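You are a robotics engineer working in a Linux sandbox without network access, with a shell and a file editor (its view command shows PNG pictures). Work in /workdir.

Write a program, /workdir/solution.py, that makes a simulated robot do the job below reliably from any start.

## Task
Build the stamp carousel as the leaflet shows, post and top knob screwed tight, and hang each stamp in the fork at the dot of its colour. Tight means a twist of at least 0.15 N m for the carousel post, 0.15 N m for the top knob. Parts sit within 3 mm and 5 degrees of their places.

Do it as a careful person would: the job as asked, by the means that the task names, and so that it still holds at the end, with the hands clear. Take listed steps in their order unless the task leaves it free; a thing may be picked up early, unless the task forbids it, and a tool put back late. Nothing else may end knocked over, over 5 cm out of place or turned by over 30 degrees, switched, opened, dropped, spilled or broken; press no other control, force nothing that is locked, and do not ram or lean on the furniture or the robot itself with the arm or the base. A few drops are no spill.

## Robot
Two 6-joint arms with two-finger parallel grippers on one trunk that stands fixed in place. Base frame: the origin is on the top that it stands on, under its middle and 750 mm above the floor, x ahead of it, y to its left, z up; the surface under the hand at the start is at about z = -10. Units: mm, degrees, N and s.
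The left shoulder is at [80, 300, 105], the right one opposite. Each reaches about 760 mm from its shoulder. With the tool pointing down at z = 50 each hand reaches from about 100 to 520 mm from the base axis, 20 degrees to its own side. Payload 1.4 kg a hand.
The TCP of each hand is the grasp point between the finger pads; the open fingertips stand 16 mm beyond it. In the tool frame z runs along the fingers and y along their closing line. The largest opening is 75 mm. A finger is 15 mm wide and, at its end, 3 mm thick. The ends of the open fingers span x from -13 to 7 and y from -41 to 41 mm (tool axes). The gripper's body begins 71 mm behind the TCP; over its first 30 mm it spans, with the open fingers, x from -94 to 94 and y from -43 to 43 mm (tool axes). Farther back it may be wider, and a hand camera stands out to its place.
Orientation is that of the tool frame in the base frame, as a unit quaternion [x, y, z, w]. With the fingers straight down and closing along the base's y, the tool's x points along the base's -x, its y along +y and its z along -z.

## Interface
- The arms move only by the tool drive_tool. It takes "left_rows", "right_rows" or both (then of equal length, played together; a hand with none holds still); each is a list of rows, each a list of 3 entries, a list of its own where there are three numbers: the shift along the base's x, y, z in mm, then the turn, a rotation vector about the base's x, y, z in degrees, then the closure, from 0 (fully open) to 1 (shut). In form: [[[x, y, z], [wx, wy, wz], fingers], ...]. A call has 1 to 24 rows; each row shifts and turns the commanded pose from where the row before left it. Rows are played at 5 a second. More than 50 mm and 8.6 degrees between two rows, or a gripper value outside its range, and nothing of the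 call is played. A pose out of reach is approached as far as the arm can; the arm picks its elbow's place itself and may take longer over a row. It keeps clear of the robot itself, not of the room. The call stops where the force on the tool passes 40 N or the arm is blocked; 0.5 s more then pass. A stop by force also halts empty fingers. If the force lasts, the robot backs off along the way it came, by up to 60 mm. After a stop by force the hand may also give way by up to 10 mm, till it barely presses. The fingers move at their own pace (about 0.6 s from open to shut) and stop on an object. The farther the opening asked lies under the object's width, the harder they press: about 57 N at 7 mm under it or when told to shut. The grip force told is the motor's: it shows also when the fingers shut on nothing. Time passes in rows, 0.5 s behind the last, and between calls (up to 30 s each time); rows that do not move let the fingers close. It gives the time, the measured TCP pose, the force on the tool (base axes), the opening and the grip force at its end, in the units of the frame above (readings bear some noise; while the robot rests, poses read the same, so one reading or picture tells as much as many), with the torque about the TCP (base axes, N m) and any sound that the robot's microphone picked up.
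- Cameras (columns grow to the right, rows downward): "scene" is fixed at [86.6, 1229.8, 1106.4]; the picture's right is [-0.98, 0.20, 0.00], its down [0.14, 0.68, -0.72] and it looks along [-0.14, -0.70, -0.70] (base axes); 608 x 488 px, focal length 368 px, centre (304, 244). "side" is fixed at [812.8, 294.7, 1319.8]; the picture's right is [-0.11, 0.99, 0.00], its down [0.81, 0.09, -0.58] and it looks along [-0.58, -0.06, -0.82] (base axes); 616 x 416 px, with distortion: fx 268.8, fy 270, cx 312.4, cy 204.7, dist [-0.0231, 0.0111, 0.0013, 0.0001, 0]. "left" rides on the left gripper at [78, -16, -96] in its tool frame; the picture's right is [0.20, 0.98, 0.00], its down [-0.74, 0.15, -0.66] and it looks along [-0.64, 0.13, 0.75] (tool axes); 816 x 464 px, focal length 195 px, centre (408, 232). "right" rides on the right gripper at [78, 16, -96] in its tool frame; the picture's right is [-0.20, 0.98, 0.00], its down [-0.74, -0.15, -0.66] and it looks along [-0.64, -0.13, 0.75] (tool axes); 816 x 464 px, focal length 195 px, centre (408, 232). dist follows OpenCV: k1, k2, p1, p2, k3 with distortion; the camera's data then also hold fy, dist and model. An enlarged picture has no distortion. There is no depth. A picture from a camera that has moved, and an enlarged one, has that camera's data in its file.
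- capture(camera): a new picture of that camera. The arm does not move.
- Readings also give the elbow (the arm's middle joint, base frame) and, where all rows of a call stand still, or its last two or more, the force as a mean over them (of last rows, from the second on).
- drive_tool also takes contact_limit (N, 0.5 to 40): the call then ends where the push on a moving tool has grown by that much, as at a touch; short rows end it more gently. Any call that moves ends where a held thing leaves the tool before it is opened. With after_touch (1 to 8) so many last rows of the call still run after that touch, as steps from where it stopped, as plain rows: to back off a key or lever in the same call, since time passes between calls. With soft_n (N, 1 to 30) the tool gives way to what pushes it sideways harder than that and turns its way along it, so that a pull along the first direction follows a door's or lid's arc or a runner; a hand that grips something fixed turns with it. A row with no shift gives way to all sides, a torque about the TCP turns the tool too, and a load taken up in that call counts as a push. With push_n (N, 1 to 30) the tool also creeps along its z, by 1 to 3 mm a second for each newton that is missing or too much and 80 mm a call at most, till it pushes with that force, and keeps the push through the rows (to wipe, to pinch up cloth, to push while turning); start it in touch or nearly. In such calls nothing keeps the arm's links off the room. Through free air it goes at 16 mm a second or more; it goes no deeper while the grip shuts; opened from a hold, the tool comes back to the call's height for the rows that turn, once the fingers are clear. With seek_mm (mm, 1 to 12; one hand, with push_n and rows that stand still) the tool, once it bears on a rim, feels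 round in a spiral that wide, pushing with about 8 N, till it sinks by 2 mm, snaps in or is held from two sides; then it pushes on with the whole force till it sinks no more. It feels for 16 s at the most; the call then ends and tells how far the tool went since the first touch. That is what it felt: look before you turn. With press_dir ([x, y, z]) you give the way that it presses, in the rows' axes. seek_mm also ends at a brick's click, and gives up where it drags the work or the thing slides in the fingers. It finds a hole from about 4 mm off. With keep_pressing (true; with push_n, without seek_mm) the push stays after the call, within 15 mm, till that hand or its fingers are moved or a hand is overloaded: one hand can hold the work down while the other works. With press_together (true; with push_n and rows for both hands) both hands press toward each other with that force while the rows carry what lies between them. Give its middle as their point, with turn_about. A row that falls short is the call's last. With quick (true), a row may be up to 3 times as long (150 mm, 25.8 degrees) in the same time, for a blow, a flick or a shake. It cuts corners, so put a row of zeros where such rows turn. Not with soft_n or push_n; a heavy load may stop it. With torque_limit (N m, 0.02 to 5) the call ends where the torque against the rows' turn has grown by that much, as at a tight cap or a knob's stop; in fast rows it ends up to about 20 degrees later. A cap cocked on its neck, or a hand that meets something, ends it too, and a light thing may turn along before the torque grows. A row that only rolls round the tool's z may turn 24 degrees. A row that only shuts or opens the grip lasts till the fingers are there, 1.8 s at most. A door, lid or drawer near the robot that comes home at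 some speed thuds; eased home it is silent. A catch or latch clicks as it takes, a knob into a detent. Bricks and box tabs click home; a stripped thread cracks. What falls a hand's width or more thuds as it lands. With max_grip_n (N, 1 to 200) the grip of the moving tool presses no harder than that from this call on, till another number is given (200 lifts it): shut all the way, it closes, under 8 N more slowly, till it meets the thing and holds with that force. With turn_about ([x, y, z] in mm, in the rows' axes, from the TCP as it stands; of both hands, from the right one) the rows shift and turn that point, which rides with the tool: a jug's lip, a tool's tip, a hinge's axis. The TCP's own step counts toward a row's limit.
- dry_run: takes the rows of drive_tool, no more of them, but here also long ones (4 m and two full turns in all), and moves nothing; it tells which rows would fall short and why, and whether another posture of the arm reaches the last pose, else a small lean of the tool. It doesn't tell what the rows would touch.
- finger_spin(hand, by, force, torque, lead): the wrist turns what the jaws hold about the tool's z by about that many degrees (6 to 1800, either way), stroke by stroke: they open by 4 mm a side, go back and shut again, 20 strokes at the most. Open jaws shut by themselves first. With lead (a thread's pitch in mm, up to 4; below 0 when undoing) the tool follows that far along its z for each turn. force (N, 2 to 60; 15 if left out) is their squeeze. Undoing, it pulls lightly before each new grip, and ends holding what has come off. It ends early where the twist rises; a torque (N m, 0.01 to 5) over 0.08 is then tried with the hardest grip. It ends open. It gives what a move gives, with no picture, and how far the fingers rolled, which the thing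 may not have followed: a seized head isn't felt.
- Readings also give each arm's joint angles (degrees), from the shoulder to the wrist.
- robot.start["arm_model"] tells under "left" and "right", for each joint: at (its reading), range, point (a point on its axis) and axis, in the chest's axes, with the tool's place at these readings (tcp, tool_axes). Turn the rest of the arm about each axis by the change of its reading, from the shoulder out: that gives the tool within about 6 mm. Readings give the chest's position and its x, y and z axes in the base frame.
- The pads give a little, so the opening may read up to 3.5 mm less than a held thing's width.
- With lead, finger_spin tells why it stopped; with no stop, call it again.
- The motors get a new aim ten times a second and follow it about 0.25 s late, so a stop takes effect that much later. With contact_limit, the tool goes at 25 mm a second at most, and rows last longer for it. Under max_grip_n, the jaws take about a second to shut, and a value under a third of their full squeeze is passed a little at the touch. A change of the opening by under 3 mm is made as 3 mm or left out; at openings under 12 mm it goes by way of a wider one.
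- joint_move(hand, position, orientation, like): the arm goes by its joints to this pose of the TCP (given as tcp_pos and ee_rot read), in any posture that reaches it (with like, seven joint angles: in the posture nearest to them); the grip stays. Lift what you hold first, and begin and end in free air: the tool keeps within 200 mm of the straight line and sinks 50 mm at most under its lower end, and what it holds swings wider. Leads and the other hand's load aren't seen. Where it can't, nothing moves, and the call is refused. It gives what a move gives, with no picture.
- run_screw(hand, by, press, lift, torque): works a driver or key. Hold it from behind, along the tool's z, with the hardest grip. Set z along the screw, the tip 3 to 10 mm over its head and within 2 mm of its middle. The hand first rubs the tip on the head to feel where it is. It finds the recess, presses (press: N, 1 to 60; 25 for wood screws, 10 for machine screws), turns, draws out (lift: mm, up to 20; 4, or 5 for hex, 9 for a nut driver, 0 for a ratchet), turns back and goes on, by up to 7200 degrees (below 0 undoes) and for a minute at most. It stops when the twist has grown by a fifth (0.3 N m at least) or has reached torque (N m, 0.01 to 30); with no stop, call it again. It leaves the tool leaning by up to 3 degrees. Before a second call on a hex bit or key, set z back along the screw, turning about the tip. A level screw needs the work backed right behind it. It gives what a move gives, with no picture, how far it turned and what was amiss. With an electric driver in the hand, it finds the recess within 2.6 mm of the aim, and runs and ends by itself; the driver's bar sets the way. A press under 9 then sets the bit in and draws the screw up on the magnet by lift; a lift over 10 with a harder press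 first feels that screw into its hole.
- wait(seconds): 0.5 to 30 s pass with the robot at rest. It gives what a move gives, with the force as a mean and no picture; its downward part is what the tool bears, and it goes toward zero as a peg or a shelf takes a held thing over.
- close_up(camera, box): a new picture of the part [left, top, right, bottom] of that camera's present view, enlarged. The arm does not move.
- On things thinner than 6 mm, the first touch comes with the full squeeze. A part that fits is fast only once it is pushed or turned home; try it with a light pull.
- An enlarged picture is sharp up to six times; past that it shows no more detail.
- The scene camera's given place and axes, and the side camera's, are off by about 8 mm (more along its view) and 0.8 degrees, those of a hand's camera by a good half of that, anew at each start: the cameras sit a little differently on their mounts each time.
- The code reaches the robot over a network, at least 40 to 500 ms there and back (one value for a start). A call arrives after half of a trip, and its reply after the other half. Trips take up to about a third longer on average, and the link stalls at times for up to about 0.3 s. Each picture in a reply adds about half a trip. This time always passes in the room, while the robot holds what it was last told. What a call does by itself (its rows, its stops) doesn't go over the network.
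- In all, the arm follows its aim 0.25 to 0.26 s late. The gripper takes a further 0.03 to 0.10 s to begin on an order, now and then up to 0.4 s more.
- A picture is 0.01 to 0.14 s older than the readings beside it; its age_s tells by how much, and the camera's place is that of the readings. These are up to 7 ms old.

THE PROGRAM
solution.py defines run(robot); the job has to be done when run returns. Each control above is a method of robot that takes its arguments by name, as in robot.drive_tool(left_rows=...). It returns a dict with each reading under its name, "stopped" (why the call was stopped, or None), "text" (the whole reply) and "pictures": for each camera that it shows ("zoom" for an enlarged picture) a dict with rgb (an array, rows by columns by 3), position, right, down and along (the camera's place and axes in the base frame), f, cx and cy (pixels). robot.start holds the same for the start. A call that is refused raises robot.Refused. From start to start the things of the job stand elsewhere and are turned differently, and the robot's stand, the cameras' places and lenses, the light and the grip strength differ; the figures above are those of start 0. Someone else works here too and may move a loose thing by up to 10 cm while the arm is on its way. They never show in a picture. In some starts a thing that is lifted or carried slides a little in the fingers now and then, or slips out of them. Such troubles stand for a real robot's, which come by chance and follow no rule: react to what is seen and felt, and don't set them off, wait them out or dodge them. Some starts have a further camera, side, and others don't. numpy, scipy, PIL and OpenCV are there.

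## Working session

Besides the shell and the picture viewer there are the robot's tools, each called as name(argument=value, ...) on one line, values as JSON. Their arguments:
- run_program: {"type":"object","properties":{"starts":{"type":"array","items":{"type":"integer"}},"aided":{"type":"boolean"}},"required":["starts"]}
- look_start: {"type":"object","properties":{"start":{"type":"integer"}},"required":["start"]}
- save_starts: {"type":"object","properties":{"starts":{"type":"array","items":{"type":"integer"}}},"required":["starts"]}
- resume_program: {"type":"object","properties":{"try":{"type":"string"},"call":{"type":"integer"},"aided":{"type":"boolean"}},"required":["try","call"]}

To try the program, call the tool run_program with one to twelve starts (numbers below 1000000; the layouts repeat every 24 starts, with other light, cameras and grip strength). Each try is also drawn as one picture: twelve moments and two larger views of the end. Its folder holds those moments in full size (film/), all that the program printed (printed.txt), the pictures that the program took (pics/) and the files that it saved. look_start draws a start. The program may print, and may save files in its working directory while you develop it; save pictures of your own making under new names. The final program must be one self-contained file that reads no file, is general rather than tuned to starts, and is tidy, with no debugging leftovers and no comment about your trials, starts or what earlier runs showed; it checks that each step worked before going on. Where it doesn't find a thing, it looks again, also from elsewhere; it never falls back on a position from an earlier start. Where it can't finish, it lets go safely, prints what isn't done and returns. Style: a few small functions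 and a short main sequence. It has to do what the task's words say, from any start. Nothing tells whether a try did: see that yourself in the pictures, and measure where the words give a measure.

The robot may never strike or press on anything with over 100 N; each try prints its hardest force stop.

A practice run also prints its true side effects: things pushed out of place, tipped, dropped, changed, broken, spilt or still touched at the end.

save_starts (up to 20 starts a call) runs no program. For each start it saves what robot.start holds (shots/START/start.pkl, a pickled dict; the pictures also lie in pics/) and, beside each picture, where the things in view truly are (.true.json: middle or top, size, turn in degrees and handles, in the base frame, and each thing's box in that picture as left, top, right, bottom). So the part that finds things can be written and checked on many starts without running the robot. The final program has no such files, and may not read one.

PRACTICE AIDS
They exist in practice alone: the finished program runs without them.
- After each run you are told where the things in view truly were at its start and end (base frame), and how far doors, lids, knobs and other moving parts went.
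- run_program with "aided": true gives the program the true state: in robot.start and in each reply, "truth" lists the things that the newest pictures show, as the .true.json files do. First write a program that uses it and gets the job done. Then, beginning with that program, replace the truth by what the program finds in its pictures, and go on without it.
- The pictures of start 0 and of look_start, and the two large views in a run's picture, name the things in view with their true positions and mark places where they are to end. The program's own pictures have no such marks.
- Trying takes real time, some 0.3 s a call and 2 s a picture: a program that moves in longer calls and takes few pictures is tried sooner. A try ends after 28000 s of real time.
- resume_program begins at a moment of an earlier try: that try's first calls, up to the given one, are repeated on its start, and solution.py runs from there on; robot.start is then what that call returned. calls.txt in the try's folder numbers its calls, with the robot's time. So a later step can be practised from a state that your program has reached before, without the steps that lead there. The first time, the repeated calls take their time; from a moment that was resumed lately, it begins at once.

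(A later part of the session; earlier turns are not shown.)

```bash
cd /workdir && cat src/25_parts.py src/30_view.py
```

```text
# ---------------------------------------------------------------- shapes

# The dots, anticlockwise round the wheel, as they look where its grey is 130.
COLOURS = {"red": (140, 43, 39), "blue": (40, 57, 116), "green": (42, 92, 54), "yellow": (175, 137, 34),
           "purple": (88, 51, 107), "white": (185, 180, 166), "orange": (170, 81, 35), "black": (40, 38, 37)}
BOARD = 8
PROPPED = pose(turn=20 * heading(np.arange(42, 139, 24)))


class Body:
    """A solid with a pose T. Subclasses give its bounds, edges and distance."""
    T, rgb, leeway = None, None, 1

    def hides(self, points, eye):
        start = apply(inv(self.T), points)
        ray = apply(inv(self.T), eye) - start + 1e-9
        walls = (self.bounds[:, None] - start) / ray
        near, far = walls.min(0).max(1).clip(0), walls.max(0).min(1).clip(max=1)
        crossing = far > near
        depths = np.linspace(near[crossing], far[crossing], 40)
        crossing[crossing] = self.holds(start[crossing] + depths[..., None] * ray[crossing]).any(0)
        return crossing

    def holds(self, points):
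        return self.distance(points) < -.15

    def room(self, places):
        return self.distance(apply(inv(self.T), places))


class Box(Body):
    def __init__(self, low, high, T=None):
        self.bounds, self.T = np.array([low, high], float), T

    def distance(self, points):
        beyond = np.maximum(self.bounds[0] - points, points - self.bounds[1])
        return norm(beyond.clip(0)) + beyond.max(-1).clip(max=0)

    def edges(self, eye, step):
        corners = grid(*self.bounds.T)
        return [segments(corners[[i, i | bit]], step) for i in range(8) for bit in (1, 2, 4) if not i & bit]


class Board(Box):
    """A flat top, which the fingertips may come nearer to than to other things."""
    leeway = 4

    def __init__(self, width, length, T=None):
        super().__init__((-width / 2, -length / 2, -900), (width / 2, length / 2, 0), T)

    def edges(self, eye, step):
        return [segments(grid(*self.bounds.T)[[1, 3, 7, 5, 1]], step)]

    def beside(self, places):
        """How far places lie outside its outline; below zero within it."""
        return self.room(places - 400 * EZ)


class Leaflet(Box):
    def __init__(self, T):
        super().__init__((-210, 0, 0), (210, 400, 297), T)

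    def edges(self, eye, step):
        return [segments(grid(*self.bounds.T)[[0, 1, 5, 4, 0]], step)]


class Balls(Body):
    def __init__(self, centres, radii):
        self.centres, self.radii, self.T = centres, radii, np.eye(4)
        self.bounds = np.array([centres.min(0) - radii.max(), centres.max(0) + radii.max()])

    def distance(self, points):
        return np.min([norm(points - centre) - r for centre, r in zip(self.centres, self.radii)], 0)


class Group(Body):
    """Parts that move as one with the first of them."""

    def __init__(self, parts):
        self.first, self.bounds = parts[0], parts[0].bounds
        self.places = {part: inv(self.T) @ part.T for part in parts}

    @property
    def T(self):
        return self.first.T

    @T.setter
    def T(self, T):
        for part, place in self.places.items():
            part.T = T @ place

    def hides(self, points, eye):
        return np.any([part.hides(points, eye) for part in self.places], 0)

    def edges(self, eye, step):
        return [(apply(place, points), along @ place[:3, :3].T) for part, place in self.places.items()
                for points, along in part.edges(apply(inv(place), eye), step)]


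class Part(Body):
    """A turned part: a profile of (radius, height), where it is pinched, and the tilts it may rest at."""

    def __init__(self, name, profile, bore=0, pinch=0, newtons=.2, rgb=None, rests=()):
        self.name, self.profile, self.bore, self.pinch = name, np.array(profile, float), bore, pinch
        self.rgb, self.rests = rgb, turned(EX, [0, *rests])
        self.radius, self.height = self.profile.max(0)
        self.width = 2 * np.interp(pinch, *self.profile.T[::-1])
        self.bounds = np.array([[-self.radius, -self.radius, 0], [self.radius, self.radius, self.height]])
        self.bands = [(a, b) for a, b in zip(self.profile, self.profile[1:]) if b[1] - a[1] > 3]
        self.newtons, self.in_hand, self.mounted = newtons, None, False

    @property
    def middle(self):
        return apply(self.T, self.height / 2 * EZ)

    def outline(self):
        return np.unique(joined(Part.edges(self, 99 * EX, 20) + self.edges(99 * EX, 20))[0], axis=0)

    @cached_property
    def core(self):
        """Points that show the part's colour from any side."""
        heights = np.linspace(self.profile[0, 1], self.height, 12)[1:-1]
        radii = .7 * np.interp(heights, *self.profile.T[::-1])
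        return np.vstack([z * EZ + r * heading(np.arange(0, 360, 600 / r)) for z, r in zip(heights, radii)])

    def distance(self, points):
        out, up = norm(points[..., :2]), points[..., 2]
        beyond = [(out - max(a[0], b[0]), np.maximum(a[1] - up, up - b[1])) for a, b in self.bands]
        return np.min([np.hypot(r.clip(0), z.clip(0)) + np.maximum(r, z).clip(max=0) for r, z in beyond], 0)

    def holds(self, points):
        out, up = norm(points[..., :2]), points[..., 2]
        wall = np.minimum(*(np.interp(up + d, *self.profile.T[::-1], 0, 0) for d in (-.15, .15)))
        return (out < wall - .15) & (out >= 1.04 * self.bore)

    def edges(self, eye, step):
        rims = [p for p in self.profile if p[0]] + [(self.bore, z) for z in (0, self.height) if self.bore]
        found = [circle(z * EZ, r, step) for r, z in rims]
        for (r0, z0), (r1, z1) in self.bands:
            facing = (r0 + (r1 - r0) * (eye[2] - z0) / (z1 - z0)) / (norm(eye[:2]) + 1e-9)
            if r1 and abs(facing) < 1:
                for side in heading(bearing(eye) + np.degrees(np.arccos(facing)) * np.array([-1, 1])):
                    found.append(segments([r0 * side + z0 * EZ, r1 * side + z1 * EZ], step))
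        return found


class Stamp(Part):
    CHIN, block = 45.5, Box((-20, -10, 3), (20, 10, 17.2))

    def __init__(self, colour):
        handle = [(7.35, 17.2), (4.5, 22), (4.5, self.CHIN), (11.5, self.CHIN), (11.5, 57.6), (0, 60)]
        super().__init__(colour + " stamp", handle, pinch=54.5, rgb=COLOURS[colour], rests=(78, 88, 97))
        self.colour, self.radius, self.rests = colour, 23, np.vstack([self.rests, turned(EY, [102]), PROPPED])
        self.bounds[:, 0] = -20, 20

    def distance(self, points):
        return np.minimum(super().distance(points), self.block.distance(points))

    def holds(self, points):
        return super().holds(points) | self.block.holds(points)

    def edges(self, eye, step):
        return super().edges(eye, step) + self.block.edges(eye, step)


class Wheel(Part):
    """Fork k points along 45 k degrees; COLOURS lists the dots in that order."""
    PLATE, DOT_RING, SLOT_END, SLOT_HALF = 4, 43, 62.8, 5.28

    def __init__(self):
        super().__init__("wheel", [(89.3, 0), (89.3, 4), (13.95, 4), (13.95, 18.85)], bore=4.2, pinch=13, newtons=2.3)

    def holds(self, points):
        across = heading((bearing(points) + 22.5) % 45 - 22.5) * norm(points[..., :2])[..., None]
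        return super().holds(points) & ((across[..., 0] < self.SLOT_END) | (abs(across[..., 1]) > self.SLOT_HALF))

    def edges(self, eye, step):
        found = [circle(self.height * EZ, r, step) for r in (self.bore, self.width / 2)]
        rim = self.radius * heading(np.linspace(6, 39, 5))
        slot = np.array([(self.SLOT_END, self.SLOT_HALF, 0), (82.5, self.SLOT_HALF, 0)])
        points, along = joined([circle(self.DOT_RING * EX, 7.9, step), segments(rim - self.PLATE * EZ, step),
                                segments(np.vstack([slot[::-1] * (1, -1, 1), slot, rim]), step)])
        return found + [(apply(T, points + self.PLATE * EZ), apply(T, along)) for T in turned(EZ, 45 * np.arange(8))]


def make_parts():
    post = [(13.1, 0), (13.1, 14), (8, 17), (8, 52), (4, 52), (4, 91.9), (2.9, 91.9), (2.9, 100.5), (2, 101.3)]
    knob = [(8.9, 0), (8.9, 12), (15.3, 12), (15, 22.2), (0, 25)]
    parts = [Part("foot", [(60, .3), (60, 12), (3, 16), (3, 26.9), (2.1, 27.8)]),
             Part("post", post, pinch=38, newtons=1.3, rgb=(92, 90, 85), rests=(91, 97)),
             Part("collar", [(12, 0), (12, 11)], bore=4.3, pinch=7.5, rgb=(95, 74, 27), rests=(32, 90)),
             Wheel(),
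             Part("spacer", [(11, 0), (11, 9.4)], bore=4.3, pinch=7, rgb=(180, 174, 163), rests=(32, 90)),
             Part("knob", knob, pinch=17, rgb=(45, 44, 44), rests=(25, 62, 90, 170)),
             *map(Stamp, COLOURS)]
    return {part.name: part for part in parts}


# ---------------------------------------------------------------- pictures

# Cuts through a finger, in the tool's frame: z, back x, front x, thickness.
FINGER = np.array([(16, -5.7, 5.7, 2.8), (-10.8, -30, 5.8, 7.6), (-22, -42, 6, 12.1), (-64, -94, 7, 31)])


def hand_blocks(gap):
    """Convex point sets that cover the hand as its own camera sees it."""
    blocks = [grid((-100, 7), (-50, 50), (-67, -120))]
    for side in (-1, 1):
        cuts = [grid((back - m, front + m), side * (gap / 2 + np.array([-m, thick + m])), [z + m])
                for (z, back, front, thick), m in zip(FINGER, (.6, .8, 1.2, 2.5))]
        blocks += [np.vstack(pair) for pair in zip(cuts, cuts[1:])]
    return blocks


def sample(image, uv):
    """The image's values at pixel positions; zero outside it."""
    flat = np.clip(uv, -9, 3e4).reshape(-1, 2).astype(np.float32)
    out = cv2.remap(image, np.resize(flat, (len(flat) // 512 + 1, 512, 2)), None, cv2.INTER_LINEAR)
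    return out.reshape((-1,) + image.shape[2:])[:len(flat)].reshape(uv.shape[:-1] + image.shape[2:])


def likeness(colours, rgb):
    """How well colours match a given one, from 0 to 1, allowing for shade."""
    mix = np.float32([(1 / 3, 1, 0), (1 / 3, -1, 1), (1 / 3, 0, -1)])
    wanted = np.log(np.float32(rgb) + 12) @ mix
    allowed = np.float32([.45, *.1 + .25 * abs(wanted[1:])])
    return np.exp(-norm((np.log(colours + 12) @ mix - wanted) / allowed) ** 2 / 2)


class View:
    """A new picture from a hand's camera, enlarged to a span in mm round a point if one is given."""

    def __init__(self, arm, point=None, span=None):
        if point is None:
            picture = arm.robot.capture(camera=arm.name)["pictures"][arm.name]
        else:
            picture = arm.robot.close_up(camera=arm.name, box=self.box(arm, point, span))["pictures"]["zoom"]
        self.f, self.centre = picture["f"], np.array([picture["cx"], picture["cy"]]) - .5
        self.arm, self.state, self.gap = arm, (arm.motors, arm.play), arm.gap
        self.image = cv2.GaussianBlur(np.float32(picture["rgb"] * arm.balance), (0, 0), 1.0)
        self.locate()

    @staticmethod
    def box(arm, point, span):
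        whole = arm.robot.start["pictures"][arm.name]
        size, v = np.array(whole["rgb"].shape[1::-1]), apply(inv(arm.tool @ arm.camera), point)
        depth = max(v[2], 1)
        half = size / 2 * np.clip(whole["f"] * span * norm(v) / depth ** 2 / size[1], 1 / 6, 1)
        middle = np.clip(whole["f"] * v[:2] / depth + (whole["cx"], whole["cy"]), half, size - half)
        return np.r_[middle - half, middle + half].round().astype(int).tolist()

    def locate(self):
        """Places the camera by the arm's present calibration, and masks the hand."""
        self.tool = self.arm.tool_at(*self.state)
        self.T = self.tool @ self.arm.camera
        self.eye = self.T[:3, 3]
        self.free = np.pad(np.full(np.array(self.image.shape[:2]) - 6, 2, np.uint8), 3)
        for block in hand_blocks(self.gap):
            outline = self.project(apply(self.tool, block)).clip(-3e4, 3e4).astype(np.int32)
            cv2.fillConvexPoly(self.free, cv2.convexHull(outline), 1)

    def project(self, points):
        v = (points - self.eye) @ self.T[:3, :3]
        return self.centre + self.f * v[..., :2] / np.maximum(v[..., 2:], .01)

    def scale(self, point):
        """Pixels to the millimetre at a point."""
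        return self.f / max((point - self.eye) @ self.T[:3, 2], 30)

    def open_at(self, points, uv):
        """Whether the hand leaves points in sight at the given pixels."""
        points, eye = apply(inv(self.tool), points), apply(inv(self.tool), self.eye)
        exits = points + (eye - points) * (5 - points[..., :1]) / (eye[0] - points[..., :1] + 1e-9)
        between = (np.maximum(abs(points), abs(exits))[..., 1] < self.gap / 2 + 1) & (exits[..., 2] > -60)
        return sample(self.free, uv) > ((points[..., 0] < 8) & ~between)

    def shows(self, points, bodies=()):
        shown = self.open_at(points, self.project(points))
        for body in bodies:
            shown[shown] = ~body.hides(points[shown], self.eye)
        return shown

    def edges(self, body, others=()):
        """The points of a body's edges that should be in sight, with their directions."""
        step = max(6 / self.scale(body.T[:3, 3]), norm(body.bounds[1] - body.bounds[0]) / 120)
        points, along = joined(body.edges(apply(inv(body.T), self.eye), step))
        points, along = apply(body.T, points), along @ body.T[:3, :3].T
        shown = self.shows(points, {body, *others})
        return points[shown], along[shown]

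    def trace(self, points, along):
        """Where edge points fall in the picture, and their normals there."""
        uv = self.project(points)
        return uv, unit(self.project(points + .1 * along) - uv)[:, ::-1] * [1, -1]

    def contrast(self, body, shifts, blur, others=()):
        """For each shift of a body, how well its edges stand out within blur (mm)."""
        points, along = (column[::len(column) // 120 + 1] for column in self.edges(body, others))
        across = self.trace(points, along)[1] * max(1.5, blur * self.scale(body.T[:3, 3]))
        uv = self.project(points + shifts[:, None])
        a, b = sample(self.image, uv + across), sample(self.image, uv - across)
        free = self.open_at(points, uv + across) & self.open_at(points, uv - across)
        step = (a - b) / ((a + b).mean(-1, keepdims=True) / 2 + 25) * free[..., None]
        step /= np.hypot(norm(step), .25)[..., None]
        return np.sqrt((step[:, 1:] * step[:, :-1]).sum(-1).clip(0)).sum(1) / (len(points) + 8)

    def tint(self, body, shifts):
        """For each shift of a body, how much of it shows its own colour."""
        if body.rgb is None:
            return 0
        points = apply(body.T, body.core)
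        uv = self.project(points + shifts[:, None])
        return (likeness(sample(self.image, uv), body.rgb) * self.open_at(points, uv)).mean(1)

    def match(self, points, along, origin, reach):
        """Seeks each point's edge within reach (pixels) along its normal.

        Gives the offsets, how clear each edge is, and how the offsets answer to a twist about origin."""
        uv, normal = self.trace(points, along)
        k = np.arange(-reach - 1, reach + 1.01, .5)
        line, aside = uv[:, None] + k[:, None] * normal[:, None], normal[:, None, ::-1] * [1, -1]
        colour = sum(sample(self.image, line + a * aside) for a in (-2, 0, 2)) / 3
        slope = norm(colour[:, 2:] - colour[:, :-2]) / (colour.mean((1, 2))[:, None] + 25)
        a, b, c = slope[:, :-2], slope[:, 1:-1], slope[:, 2:]
        merit = b * (b >= a) * (b >= c) * np.exp(-(k[2:-2] / reach) ** 2) * self.open_at(points[:, None], line[:, 2:-2])
        best = np.arange(len(uv)), merit.argmax(1)
        a, b, c = a[best], b[best], c[best]
        offset = k[2:-2][best[1]] + .5 * np.clip(.5 * (a - c) / (a - 2 * b + c - 1e-9), -1, 1)
        pull = 10 * np.stack([((self.project(points + .1 * axis) - uv) * normal).sum(1) for axis in AXES], 1)
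        return (offset, np.clip(b / .03, 0, 1) ** 2 * (merit[best] > 0),
                np.c_[pull, np.radians(np.cross(points - origin, pull))])


def robust_step(matches, sofar, prior):
    """The twist that best meets the matched edges, and their information on it."""
    offset, clear, slope, noise = (np.concatenate(column) for column in zip(*matches))
    step = np.zeros(6)
    for widen in (3, 2, 1.5, 1, 1):
        trust = clear / noise ** 2 / (1 + ((offset - slope @ step) / (widen * noise)) ** 2) / 6
        information = slope.T * trust @ slope
        step = np.linalg.solve(information + prior, slope.T @ (trust * offset) - prior @ sofar)
    met = (abs(offset - slope @ step) < 1.5 * noise) * clear
    return step, information, met.sum() / (len(met) + 8)


def fit(body, views, spread, others=(), reach=3., frame=np.eye(4)):
    """Moves a body onto its edges in the views; spread is the doubt in its pose along the frame's axes.

    Gives the share of the edges that were met, and the information on the pose."""
    start, axes = body.T, np.kron(np.eye(2), frame[:3, :3]) / spread
    for mm in np.r_[np.geomspace(reach, .5, 5), .5]:
        origin, matches = body.T[:3, 3], []
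        for view in views:
            pixels = np.clip(mm * view.scale(origin), 2, 30)
            points, along = view.edges(body, others)
            matches.append((*view.match(points, along, origin, pixels), np.full(len(points), pixels / 4)))
        step, information, share = robust_step(matches, twist_between(start, body.T), axes @ axes.T)
        body.T = nudged(body.T, step)
    return share, information


def search(body, views, poses, radius, step, others=(), heights=(0,), axes=AXES, disagree=0):
    """Puts the body at the one of the poses, shifted within radius, where it stands out best. Gives that score.

    The views may disagree on the shift by some steps."""
    span = step * np.arange(-(radius // step), radius // step + 1)
    shifts, scores = grid(span, span, heights) @ axes, []
    for body.T in poses:
        seen = [view.contrast(body, shifts, .6 * step, others) + view.tint(body, shifts) / 2 for view in views]
        seen = np.reshape(seen, (len(views), len(span), len(span), -1))
        for _ in range(disagree):
            seen = .05 * seen + .95 * ndimage.maximum_filter(seen, (1, 3, 3, 1))
        scores.append(seen.mean(0).ravel())
    which, shift = np.unravel_index(np.argmax(scores), np.shape(scores))
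    body.T = pose(shifts[shift]) @ poses[which]
    return np.max(scores)


def track(body, view, stages, spread, others=(), frame=np.eye(4)):
    """Fits a body, searching ever wider sets of poses till it fits well. Gives the share of its edges met."""
    best = -1, body.T
    for poses, radius in stages:
        search(body, [view], poses, radius, max(1.3, radius / 7), others, axes=frame[:3, :3].T)
        share = fit(body, [view], spread, others, 2.5, frame)[0]
        if share > best[0] + .06:
            best = share, body.T
        if share > .6:
            break
    share, body.T = best
    return share
```

```bash
cd /workdir && cat src/35_calib.py src/40_plan.py src/50_survey.py
```

```text
# ---------------------------------------------------------------- calibration

class Fingers(Box):
    """The outline of the open fingers, which ties the camera to the tool."""

    def __init__(self, view):
        super().__init__((-25, -50, -22), (6, 50, 16), view.tool)
        self.outline = np.array([(-24.3, .3, -5), (-5.7, 0, 16), (5.7, 0, 16), (5.7, 2.8, 16),
                                 (5.75, 7.6, -10.8), (5.9, 12.1, -22)]) + view.gap / 2 * EY

    def holds(self, points):
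        return np.zeros(points.shape[:-1], bool)

    def edges(self, eye, step):
        return [segments(self.outline * (1, side, 1), step) for side in (-1, 1)]


class Sighting:
    """A fitted pose as the camera saw it, with weights for how sure each direction is."""

    def __init__(self, view, body, information, floor):
        self.body, self.state, self.seen = body, view.state, inv(view.T) @ body.T
        into_camera = np.kron(np.eye(2), view.T[:3, :3].T)
        doubt = into_camera @ inv(information + 1e-6 * np.eye(6)) @ into_camera.T
        self.weights = inv(np.linalg.cholesky(doubt + np.diag(np.repeat(floor, 3) ** 2)))

    def misfit(self, expected):
        return self.weights @ twist_between(self.seen, expected)


def calibrate(arm, fingers, sightings, loose):
    """Finds the arm's errors, and the places of the loose landmarks, that explain the sightings."""
    states = [np.array(column) for column in zip(*(s.state for s in sightings))]
    starts = [body.T for body in loose]

    def misfits(x):
        arm.calibration = USUAL + SPREAD * x[:30].reshape(5, 6)
        for body, start, (dx, dy, turn) in zip(loose, starts, x[30:].reshape(-1, 3)):
            body.T = nudged(start, np.array([dx, dy, 0, 0, 0, turn * isinstance(body, Wheel)]))
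        from_cameras = inv(arm.tool_at(*states) @ arm.camera) if sightings else []
        misses = [s.misfit(T @ s.body.T) for s, T in zip(sightings, from_cameras)]
        return np.concatenate([x[:30], x[30:] / 50, fingers.misfit(inv(arm.camera)),
                               *(miss / (1 + miss @ miss / 15) ** .35 for miss in misses)])

    guess = np.r_[((arm.calibration - USUAL) / (SPREAD + 1e-9)).ravel(), np.zeros(3 * len(loose))]
    misfits(least_squares(misfits, guess + 1e-3, ftol=1e-3, max_nfev=25, x_scale=1e3).x)


def sight_fingers(arm):
    view = View(arm, apply(arm.tool, (0, 0, 2)), 62)
    view.free[3:-3, 3:-3] = 2
    fingers = Fingers(view)
    search(fingers, [view], [view.tool], 10, 1.2, heights=np.arange(-12, 13, 2))
    share, information = fit(fingers, [view], (5, 5, 5, .5, .5, .5), reach=1.5)
    return Sighting(view, fingers, information * (share > .4), (.1, .05))


def warmth(rgb):
    return (rgb[..., 0] - rgb[..., 2]) / (rgb[..., 0] + rgb[..., 2] + 30)


def spot_wheel(wheel, view, places):
    """Puts the wheel at the place where its ring of dots shows best. Gives a score up to 1."""
    places = places[view.shows(places) | view.shows(places + 30 * EX) | view.shows(places + 30 * EY)]
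    if not len(places):
        return 0
    rings = [view.project(places[:, None] + Wheel.PLATE * EZ + r * heading(9 * np.arange(40))) for r in (43, 56)]
    ratio = np.log((sample(view.image, rings[0]) + 12) / (sample(view.image, rings[1]) + 12))
    scores = sum(np.roll((1 - norm(ratio - np.log((np.float32(rgb) + 12) / 142))).clip(0), -5 * k, 1)
                 for k, rgb in enumerate(COLOURS.values())) / 8
    place, turn = np.unravel_index(scores.argmax(), scores.shape)
    wheel.T = turned(EZ, 9 * turn, places[place])
    return scores.max()


def spot_foot(foot, view, places):
    """Puts the foot at the place where a grey disc shows best on the wood. Gives a score up to 1."""
    places = places[norm(places[:, :2]) > 130]
    rings = [view.project(places[:, None] + 7 * EZ + r * heading(15 * np.arange(24))) for r in (25, 52, 72)]
    core, inner, outer = (warmth(sample(view.image, ring)) for ring in rings)
    steps = np.clip((outer - np.maximum(core, inner)) / .18, -1, 1)
    scores = (steps * (sample(view.free, rings[1]) > 1) * (sample(view.free, rings[2]) > 1)).mean(1)
    foot.T = pose(places[scores > scores.max() - .04].mean(0))
    return scores.max()


def sight_landmark(arm, whole, body, spot):
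    """Finds the wheel or the foot in a whole view and measures it in an enlarged one."""
    known, level = body.T, BOARD if spot is spot_wheel else 0
    if known is None:
        places = grid(np.arange(120, 760, 5), np.arange(-330, 560, 5), [level])
    else:
        places = known[:3, 3] + grid(np.arange(-50, 51, 4), np.arange(-50, 51, 4), [0])
    sighting = None
    if spot(body, whole, places) > .4 and whole.shows(circle(body.T[:3, 3], 55, 15)[0]).mean() > .7:
        view = View(arm, body.T[:3, 3], 2 * body.radius + 40)
        search(body, [view], [body.T], 18, 3, heights=np.arange(-20, 21, 5))
        share, information = fit(body, [view], (30, 30, 30, 6, 6, 6 if level else .01), reach=4)
        if share > .45:
            sighting = Sighting(view, body, information, (.5, .15))
            if known is None:
                known = turned(EZ, bearing(body.T[:3, 0]), (*body.T[:2, 3], level))
    body.T = known
    return sighting


# ---------------------------------------------------------------- planning

TILTS = np.array([-90, -70, -55, -40, -25, -12, 0, 8, 16, 24, 32, 40, 48, 55, 62, 70, 80, 90, 105, 120])
TURNS = np.arange(0, 360, 15)
LINK_BALLS = [(1, (0, 0, 150), 40), (1, (0, 0, 205), 40), (2, (0, 0, 0), 52), (2, (60, 0, 55), 42),
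              (2, (120, 0, 60), 38), (2, (180, 0, 60), 38), (3, (0, 0, 0), 45), (3, (60, 0, 35), 45),
              (4, (0, 0, 0), 42), (5, (45, 0, 0), 40), (6, (45, 0, -118), 20)]


class Cell:
    """The robot's arms and what is known of the things round them."""

    def __init__(self, robot):
        self.arms = [Arm(robot, "left"), Arm(robot, "right")]
        self.parts, self.handled, self.upset = make_parts(), None, False
        self.foot, self.wheel = self.parts["foot"], self.parts["wheel"]
        self.desk, self.boards, self.walls = Board(4000, 4000, np.eye(4)), [], []
        self.fixtures = [pillar([(58, 0), (58, 60), (48, 60), (48, 130), (32, 130), (32, 900)], np.eye(4))]
        for T in pose([(60, 300, 0), (60, -300, 0)]):
            self.fixtures += [Box((-40, -104, 0), (40, 104, 24), T), pillar([(65, 0), (65, 148)], T)]

    def bodies(self, *without):
        placed = [part for part in self.parts.values() if part.T is not None and part not in without]
        return placed + self.fixtures + self.walls + self.boards + [self.desk]

    def stack(self, *kinds):
        return [part for part in self.parts.values() if part.mounted and type(part) in kinds]

    def loose(self):
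        return [part for part in self.parts.values() if not part.mounted and part.T is not None]

    def other(self, arm):
        return self.arms[arm is self.arms[0]]


def pillar(profile, T):
    body = Part("pillar", profile)
    body.T = T
    return body


def hand_balls(arm, gap):
    balls = [(*arm.camera[:3, 3] + (10, 0, -11), 23)]
    balls += [(x, y, -84, 18) for x in (-78, -44, -10) for y in (-36, 0, 36)]
    for z in (14.5, 9, 2, -7, -18, -33, -52):
        back, front, thick = (np.interp(-z, -FINGER[:, 0], column) for column in FINGER.T[1:])
        balls += [(x, side * (gap + thick) / 2, z, thick / 2) for side in (-1, 1)
                  for x in np.linspace(back + .7 * thick, front - thick / 2, 4)]
    return np.array(balls)


def arm_balls(arm, q, gap=None, load=None):
    """Centres and radii of balls that fill the arm, for each row of angles; finer if given a gap."""
    frames = [arm.mount @ T for T in links(q)]
    centres = np.stack([frames[link][..., :3, :] @ (*at, 1) for link, at, _ in LINK_BALLS], -2)
    radii = np.array([r for _, _, r in LINK_BALLS], float)
    balls = np.array([(-44, 0, -70, 80), (-10, 0, -15, 55)]) if gap is None else hand_balls(arm, gap)
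    if load:
        balls = np.vstack([balls, np.insert(apply(load.in_hand, load.outline()[::2]), 3, 1, 1)])
    carried = np.insert(balls[:, :3], 3, 1, 1) @ frames[6][..., :3, :].swapaxes(-1, -2)
    return np.concatenate([centres, carried], -2), np.r_[radii, balls[:, 3]]


def berthed(arm, margin):
    centres, radii = arm_balls(arm, arm.berth)
    return Balls(centres, np.maximum(radii, 45) + margin)


def clearance(cell, arm, q, gap, bodies, travelling=False):
    """The least distance, up to 25 mm, from the arm to the bodies and the other arm, for each row of angles."""
    centres, radii = arm_balls(arm, q, gap, travelling and arm.load)
    room, radii = np.full(centres.shape[:-1], 25.), np.broadcast_to(radii, centres.shape[:-1])
    for body in bodies + [berthed(cell.other(arm), 20)]:
        local = apply(inv(body.T), centres)
        near = norm(local - local.clip(*body.bounds)) < radii + 25
        if near.any():
            distance = (body.distance(local[near]) - radii[near]) * (1 if travelling else body.leeway)
            room[near] = np.minimum(room[near], distance)
    return room.min(-1)


def detours(arm, goal):
    """Paths to the goal angles that rise ever higher and draw in ever more."""
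    lifts = grid((0, 10, 22, 45), (0, 15, 35)) @ [(0, 0, -1, 1, 0, 0), (0, -1, 1, 0, 0, 0)]
    for inward in (0, .5, 1):
        for first, second in sorted(((a, b) for a in lifts for b in lifts), key=lambda ab: np.abs(ab).sum()):
            up, over = np.clip([arm.q + first, goal + second], LOWEST, HIGHEST + arm.calibration[0].clip(max=0))
            corners = np.array([arm.q, up, inward * arm.berth + (1 - inward) * (up + over) / 2, over, goal])
            yield resampled(corners, 48, np.r_[0, np.cumsum(norm(np.diff(corners, axis=0)) + 1e-6)])[1:]


def travel(cell, arm, goal):
    """Takes the arm to the goal angles by the shortest detour that keeps clear."""
    best, other = (np.inf, None), cell.other(arm)
    if abs(other.q - other.berth).max() > 8 and goal is not arm.berth:
        travel(cell, other, other.berth)
    gap, bodies = max(arm.gap, arm.opening), cell.bodies(arm.load)
    ends = np.minimum(clearance(cell, arm, np.array([arm.q, goal]), gap, bodies, True) - 2, 14)
    needed = np.interp(np.arange(48), [0, 9, 38, 47], [ends[0], 14, 14, ends[1]])
    for path in detours(arm, goal):
        lack = (needed - clearance(cell, arm, path, gap, bodies, True)).max()
        if lack < best[0] - .5 or lack <= 0:
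            best = lack, path
        if lack <= 0:
            break
    if best[0] > 10:
        raise Trouble("no free way for the arm")
    arm.bias, arm.haven = arm.bias / 2, None
    arm.follow(best[1], .8 if arm.load else 1.)
    arm.haven = arm.tool


def viewpoints(cell, place):
    """Brings an arm to look down at a place, from a new side each time."""
    swing, slant, roll, skew = grid(TURNS[::2], (10, 25, 40, 55), TURNS[::3], (-35, 0, 35)).T
    back = np.maximum(150, (165 - place[2]) / np.cos(np.radians(slant)))
    tools = turned(EZ, swing, place) @ turned(EY, 180 - slant) @ lifted(turned(EZ, roll), -back) @ turned(EX, skew)
    q = np.array([arm.solve(tools) for arm in cell.arms])
    sides = np.array([unit((tools @ arm.camera)[:, :3, 3] - place) for arm in cell.arms])
    costs = 8 * abs(sides[..., 2] - .76) + back / 150 + abs(skew) / 100
    for arm, angles, cost in zip(cell.arms, q, costs):
        cost += norm(angles - arm.q) / 200 + norm(place - arm.mount[:3, 3]) / 100
        cramped = clearance(cell, arm, angles, None, cell.bodies(), True) < 14
        cost[cramped | (arm.slack(angles) < 3) | (tools[:, 2, 2] > -.5) | (not arm.ready)] = np.inf
    while np.isfinite(costs.min()):
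        best = np.unravel_index(costs.argmin(), costs.shape)
        travel(cell, cell.arms[best[0]], q[best])
        yield cell.arms[best[0]]
        costs += 3 * (unit(sides[..., :2]) @ unit(sides[best][:2])) ** 2
        costs[best] = np.inf


def grasp(part, tilt, turn):
    """The tool's pose in a part's frame, tilted about the closing line and turned about the part's axis."""
    cos, sin = np.cos(np.radians(tilt)), abs(np.sin(np.radians(tilt)))
    overlap = 6 - 2 * sin ** 2
    height = part.pinch - 6 + overlap * cos + 5.7 * sin
    return turned(EZ, turn) @ lifted(turned(EY, 180 - tilt), height) @ lifted(np.eye(4), overlap - 16)


def backed(hold, part):
    """A grasp drawn back till the fingers are clear of the part."""
    beyond = (part.height - part.pinch) * hold[..., 2, 2] ** 2 + 14 * hold[..., 2, 0] ** 2
    return hold @ lifted(np.eye(4), -22 - beyond)


def grasp_costs(cell, part, way):
    """How awkward each arm, tilt and turn of the grasp is for a part that rests at way[0] and moves along way."""
    grasps, ghost = grasp(part, TILTS[:, None], TURNS), copy.copy(part)
    tools = np.array([T @ grasps for T in way] + [way[0] @ backed(grasps, part)])
    costs, ghost.T = [], way[0]
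    for arm in cell.arms:
        q = arm.solve(tools)
        spare, room = arm.slack(q).min(0), np.zeros(grasps.shape[:2])
        usable = (spare > 0) & (np.ptp(q[..., 5], axis=0) < 90) & (tools[0, ..., 2, 2] < -.3) & arm.ready
        if usable.any():
            room[usable] = np.minimum(
                clearance(cell, arm, q[[0, -1]][:, usable], part.width + 12, cell.bodies(part) + [ghost]).min(0),
                clearance(cell, arm, q[:-1, usable], part.width, cell.bodies(part)).min(0))
        strain = (TILTS[:, None] / 25) ** 2 + (q[0, ..., 4] / 40) ** 2 + (q[0, ..., 5] / 120) ** 2
        strain = strain + sum(8 * np.exp(-(norm(q[0] - angles) / 35) ** 2) for angles in arm.shunned)
        costs.append(np.where(room > 1.5, strain + 25 / room.clip(1) + 12 / (spare.clip(0) + 1.5), np.inf))
    return np.array(costs)


def clockwise_room(usable):
    """For each grasp, the degrees that it can turn on clockwise."""
    ahead = np.cumprod([np.roll(usable, k, -1) for k in range(len(TURNS))], 0)
    return (ahead.sum(0) - 1) * TURNS[1]


def pairings(taking, leaving):
    """The costs of carrying a part, by the spin about its axis that it is left with, arm, tilt and turn."""
    return np.array([taking + np.roll(leaving, -spin, -1) for spin in range(len(TURNS))])


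def cheapest(cell, costs):
    """The spin, arm, tilt and turn of the cheapest pairing."""
    if np.isinf(costs.min()):
        raise Trouble("no grasp within reach")
    spin, arm, tilt, turn = np.unravel_index(costs.argmin(), costs.shape)
    return turned(EZ, TURNS[spin]), cell.arms[arm], TILTS[tilt], TURNS[turn]


def lifting(T):
    return [T, lifted(T, 28)]


def free_spots(cell, part, radius):
    """Level places in the open, well apart from each other; the handiest for a part first."""
    places, foot = grid(np.arange(90, 600, 15), np.arange(-520, 560, 15), [0]), cell.foot.T[:3, 3]
    outside, *rims = (board.beside(places) for board in [cell.desk] + cell.boards)
    places[:, 2] = BOARD * (np.min(rims, 0) < 0)
    room = np.min([body.room(places + z * EZ) for z in (5, 45, 80)
                   for body in cell.bodies(part) if not isinstance(body, Board)], 0)
    cramped = np.min([norm(places - foot)] + [norm((places - arm.mount[:3, 3])[:, :2]) for arm in cell.arms], 0) < 170
    costs = norm(places - foot) + norm(places - part.middle) / 2 - 3 * room.clip(max=radius + 60) + 300 * cramped
    costs[np.min([room - 16, *np.abs(rims) - 6, -outside - 70], 0) < radius] = np.inf
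    while np.isfinite(costs.min()):
        place = places[costs.argmin()]
        costs[norm(places - place) < 55] = np.inf
        yield pose(place)


def laid(part, T, spot):
    """A part's pose when it is turned like T and rests with its middle over a spot."""
    lowest = apply(T, part.outline())[:, 2].min()
    return spot @ pose(-np.r_[apply(T, part.height / 2 * EZ)[:2], lowest]) @ T


# ---------------------------------------------------------------- survey

# Joint angles for looking round with the left hand drawn in; the right arm mirrors them.
LOOKOUTS = np.array([(0, 5, -5, 85, -20, 20), (5, 0, 10, 75, -30, -100), (-20, -10, 20, 75, -25, -110),
                     (-35, 0, 0, 85, -25, -45), (-50, -10, 5, 80, 20, -25), (-60, -5, 5, 85, 5, -15),
                     (-60, 10, 5, 85, 30, 70), (-25, 0, 10, 75, 25, 85), (-10, -10, 15, 80, -10, 15)], float)
RAISED = LOOKOUTS + (0, -22, -5, 0, 0, 0)
PARKED = np.array([0., -20, 15, 65, 0, 0])


def tour(cell, arm, lookouts):
    """Takes a whole view from each lookout that the arm can get to."""
    for q in lookouts * (1 if arm.name == "left" else (-1, 1, 1, 1, -1, -1)) + arm.calibration[0]:
        if clearance(cell, arm, q, WIDE_OPEN, cell.bodies(), True) > 14:
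            travel(cell, arm, q)
            yield View(arm)


def look_round(cell, arm):
    """Calibrates an arm and its camera's colours on the wheel and the foot. Gives the whole views taken."""
    landmarks = {cell.wheel: spot_wheel, cell.foot: spot_foot}
    loose = [body for body in landmarks if body.T is None]
    views, sightings, fingers = [], [], None
    for lookouts in (LOOKOUTS, RAISED):
        for view in tour(cell, arm, lookouts):
            views.append(view)
            fingers = fingers or sight_fingers(arm)
            sightings += filter(None, [sight_landmark(arm, view, *entry) for entry in landmarks.items()])
            calibrate(arm, fingers, sightings, [body for body in loose if body.T is not None])
        if len(sightings) > 3 and all(body.T is not None for body in landmarks):
            break
    else:
        raise Trouble("cannot make out the wheel and the foot")
    arm.ready, arm.berth = True, PARKED
    for view in views:
        view.locate()
    grey = apply(cell.wheel.T, circle(Wheel.PLATE * EZ, 56, 9)[0])
    gain = 130 / np.ma.median(colours_at(views, grey), (0, 1)).filled(130)
    arm.balance = arm.balance * gain
    for view in views:
        view.image *= gain
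    return views


def colours_at(views, places):
    """The colour that each view shows at each place, masked where it shows none."""
    pixels = [view.project(places) for view in views]
    hidden = np.array([sample(view.free, uv) < 2 for view, uv in zip(views, pixels)])
    return np.ma.array([sample(view.image, uv) for view, uv in zip(views, pixels)], mask=np.stack(3 * [hidden], -1))


def find_desk(cell, views):
    """Finds the outline of the wooden top. The two edges with most light behind them lie along walls."""
    places = grid(np.arange(-500, 1300, 12), np.arange(-1200, 1200, 12), [0]).reshape(150, 200, 3)
    colours = np.ma.median(colours_at(views, places), 0).filled(0)
    patches = ndimage.label(ndimage.binary_opening(warmth(colours) > .125, iterations=2))[0]
    wood = patches == np.bincount(patches[patches > 0]).argmax()
    middle, size, turn = cv2.minAreaRect(places[wood][:, :2].astype(np.float32))
    cell.desk = Board(*size, turned(EZ, turn, (*middle, 0)))
    edges = [cell.desk.T @ turned(EZ, 90 * side) @ pose(size[side % 2] / 2 * EX) for side in range(4)]
    behind = grid((25, 40), np.linspace(-.4, .4, 30) * min(size), [0])
    edges.sort(key=lambda edge: np.percentile(np.r_[0, colours_at(views, apply(edge, behind)).compressed()], 20))
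    cell.walls = [Box((0, -2000, 0), (500, 2000, 2000), edge) for edge in edges[2:]]


def find_furnishings(cell, views):
    """Finds the boards and the leaflet, which are laid out along the desk, starting from the wheel."""
    layout = cell.wheel.T @ turned(EZ, 90)
    cell.boards = [Board(230, 270, pose((20, -25, 0))), Board(150, 250, pose((475, -40, 0)))]
    leaflet = Leaflet(turned(EX, -26.7, (260, 150, -BOARD)))
    for body, radius in zip(cell.boards + [leaflet], (50, 100, 130)):
        body.T = layout @ body.T
        best = sorted(views, key=lambda view: -len(view.edges(body)[0]))[:4]
        search(body, best, nudged(body.T, grid(*5 * [[0]], np.arange(-15, 16, 3))), radius, 9)
        fit(body, best, (20, 20, 1, .5, .5, 5), reach=8)
    cell.fixtures.append(leaflet)
```

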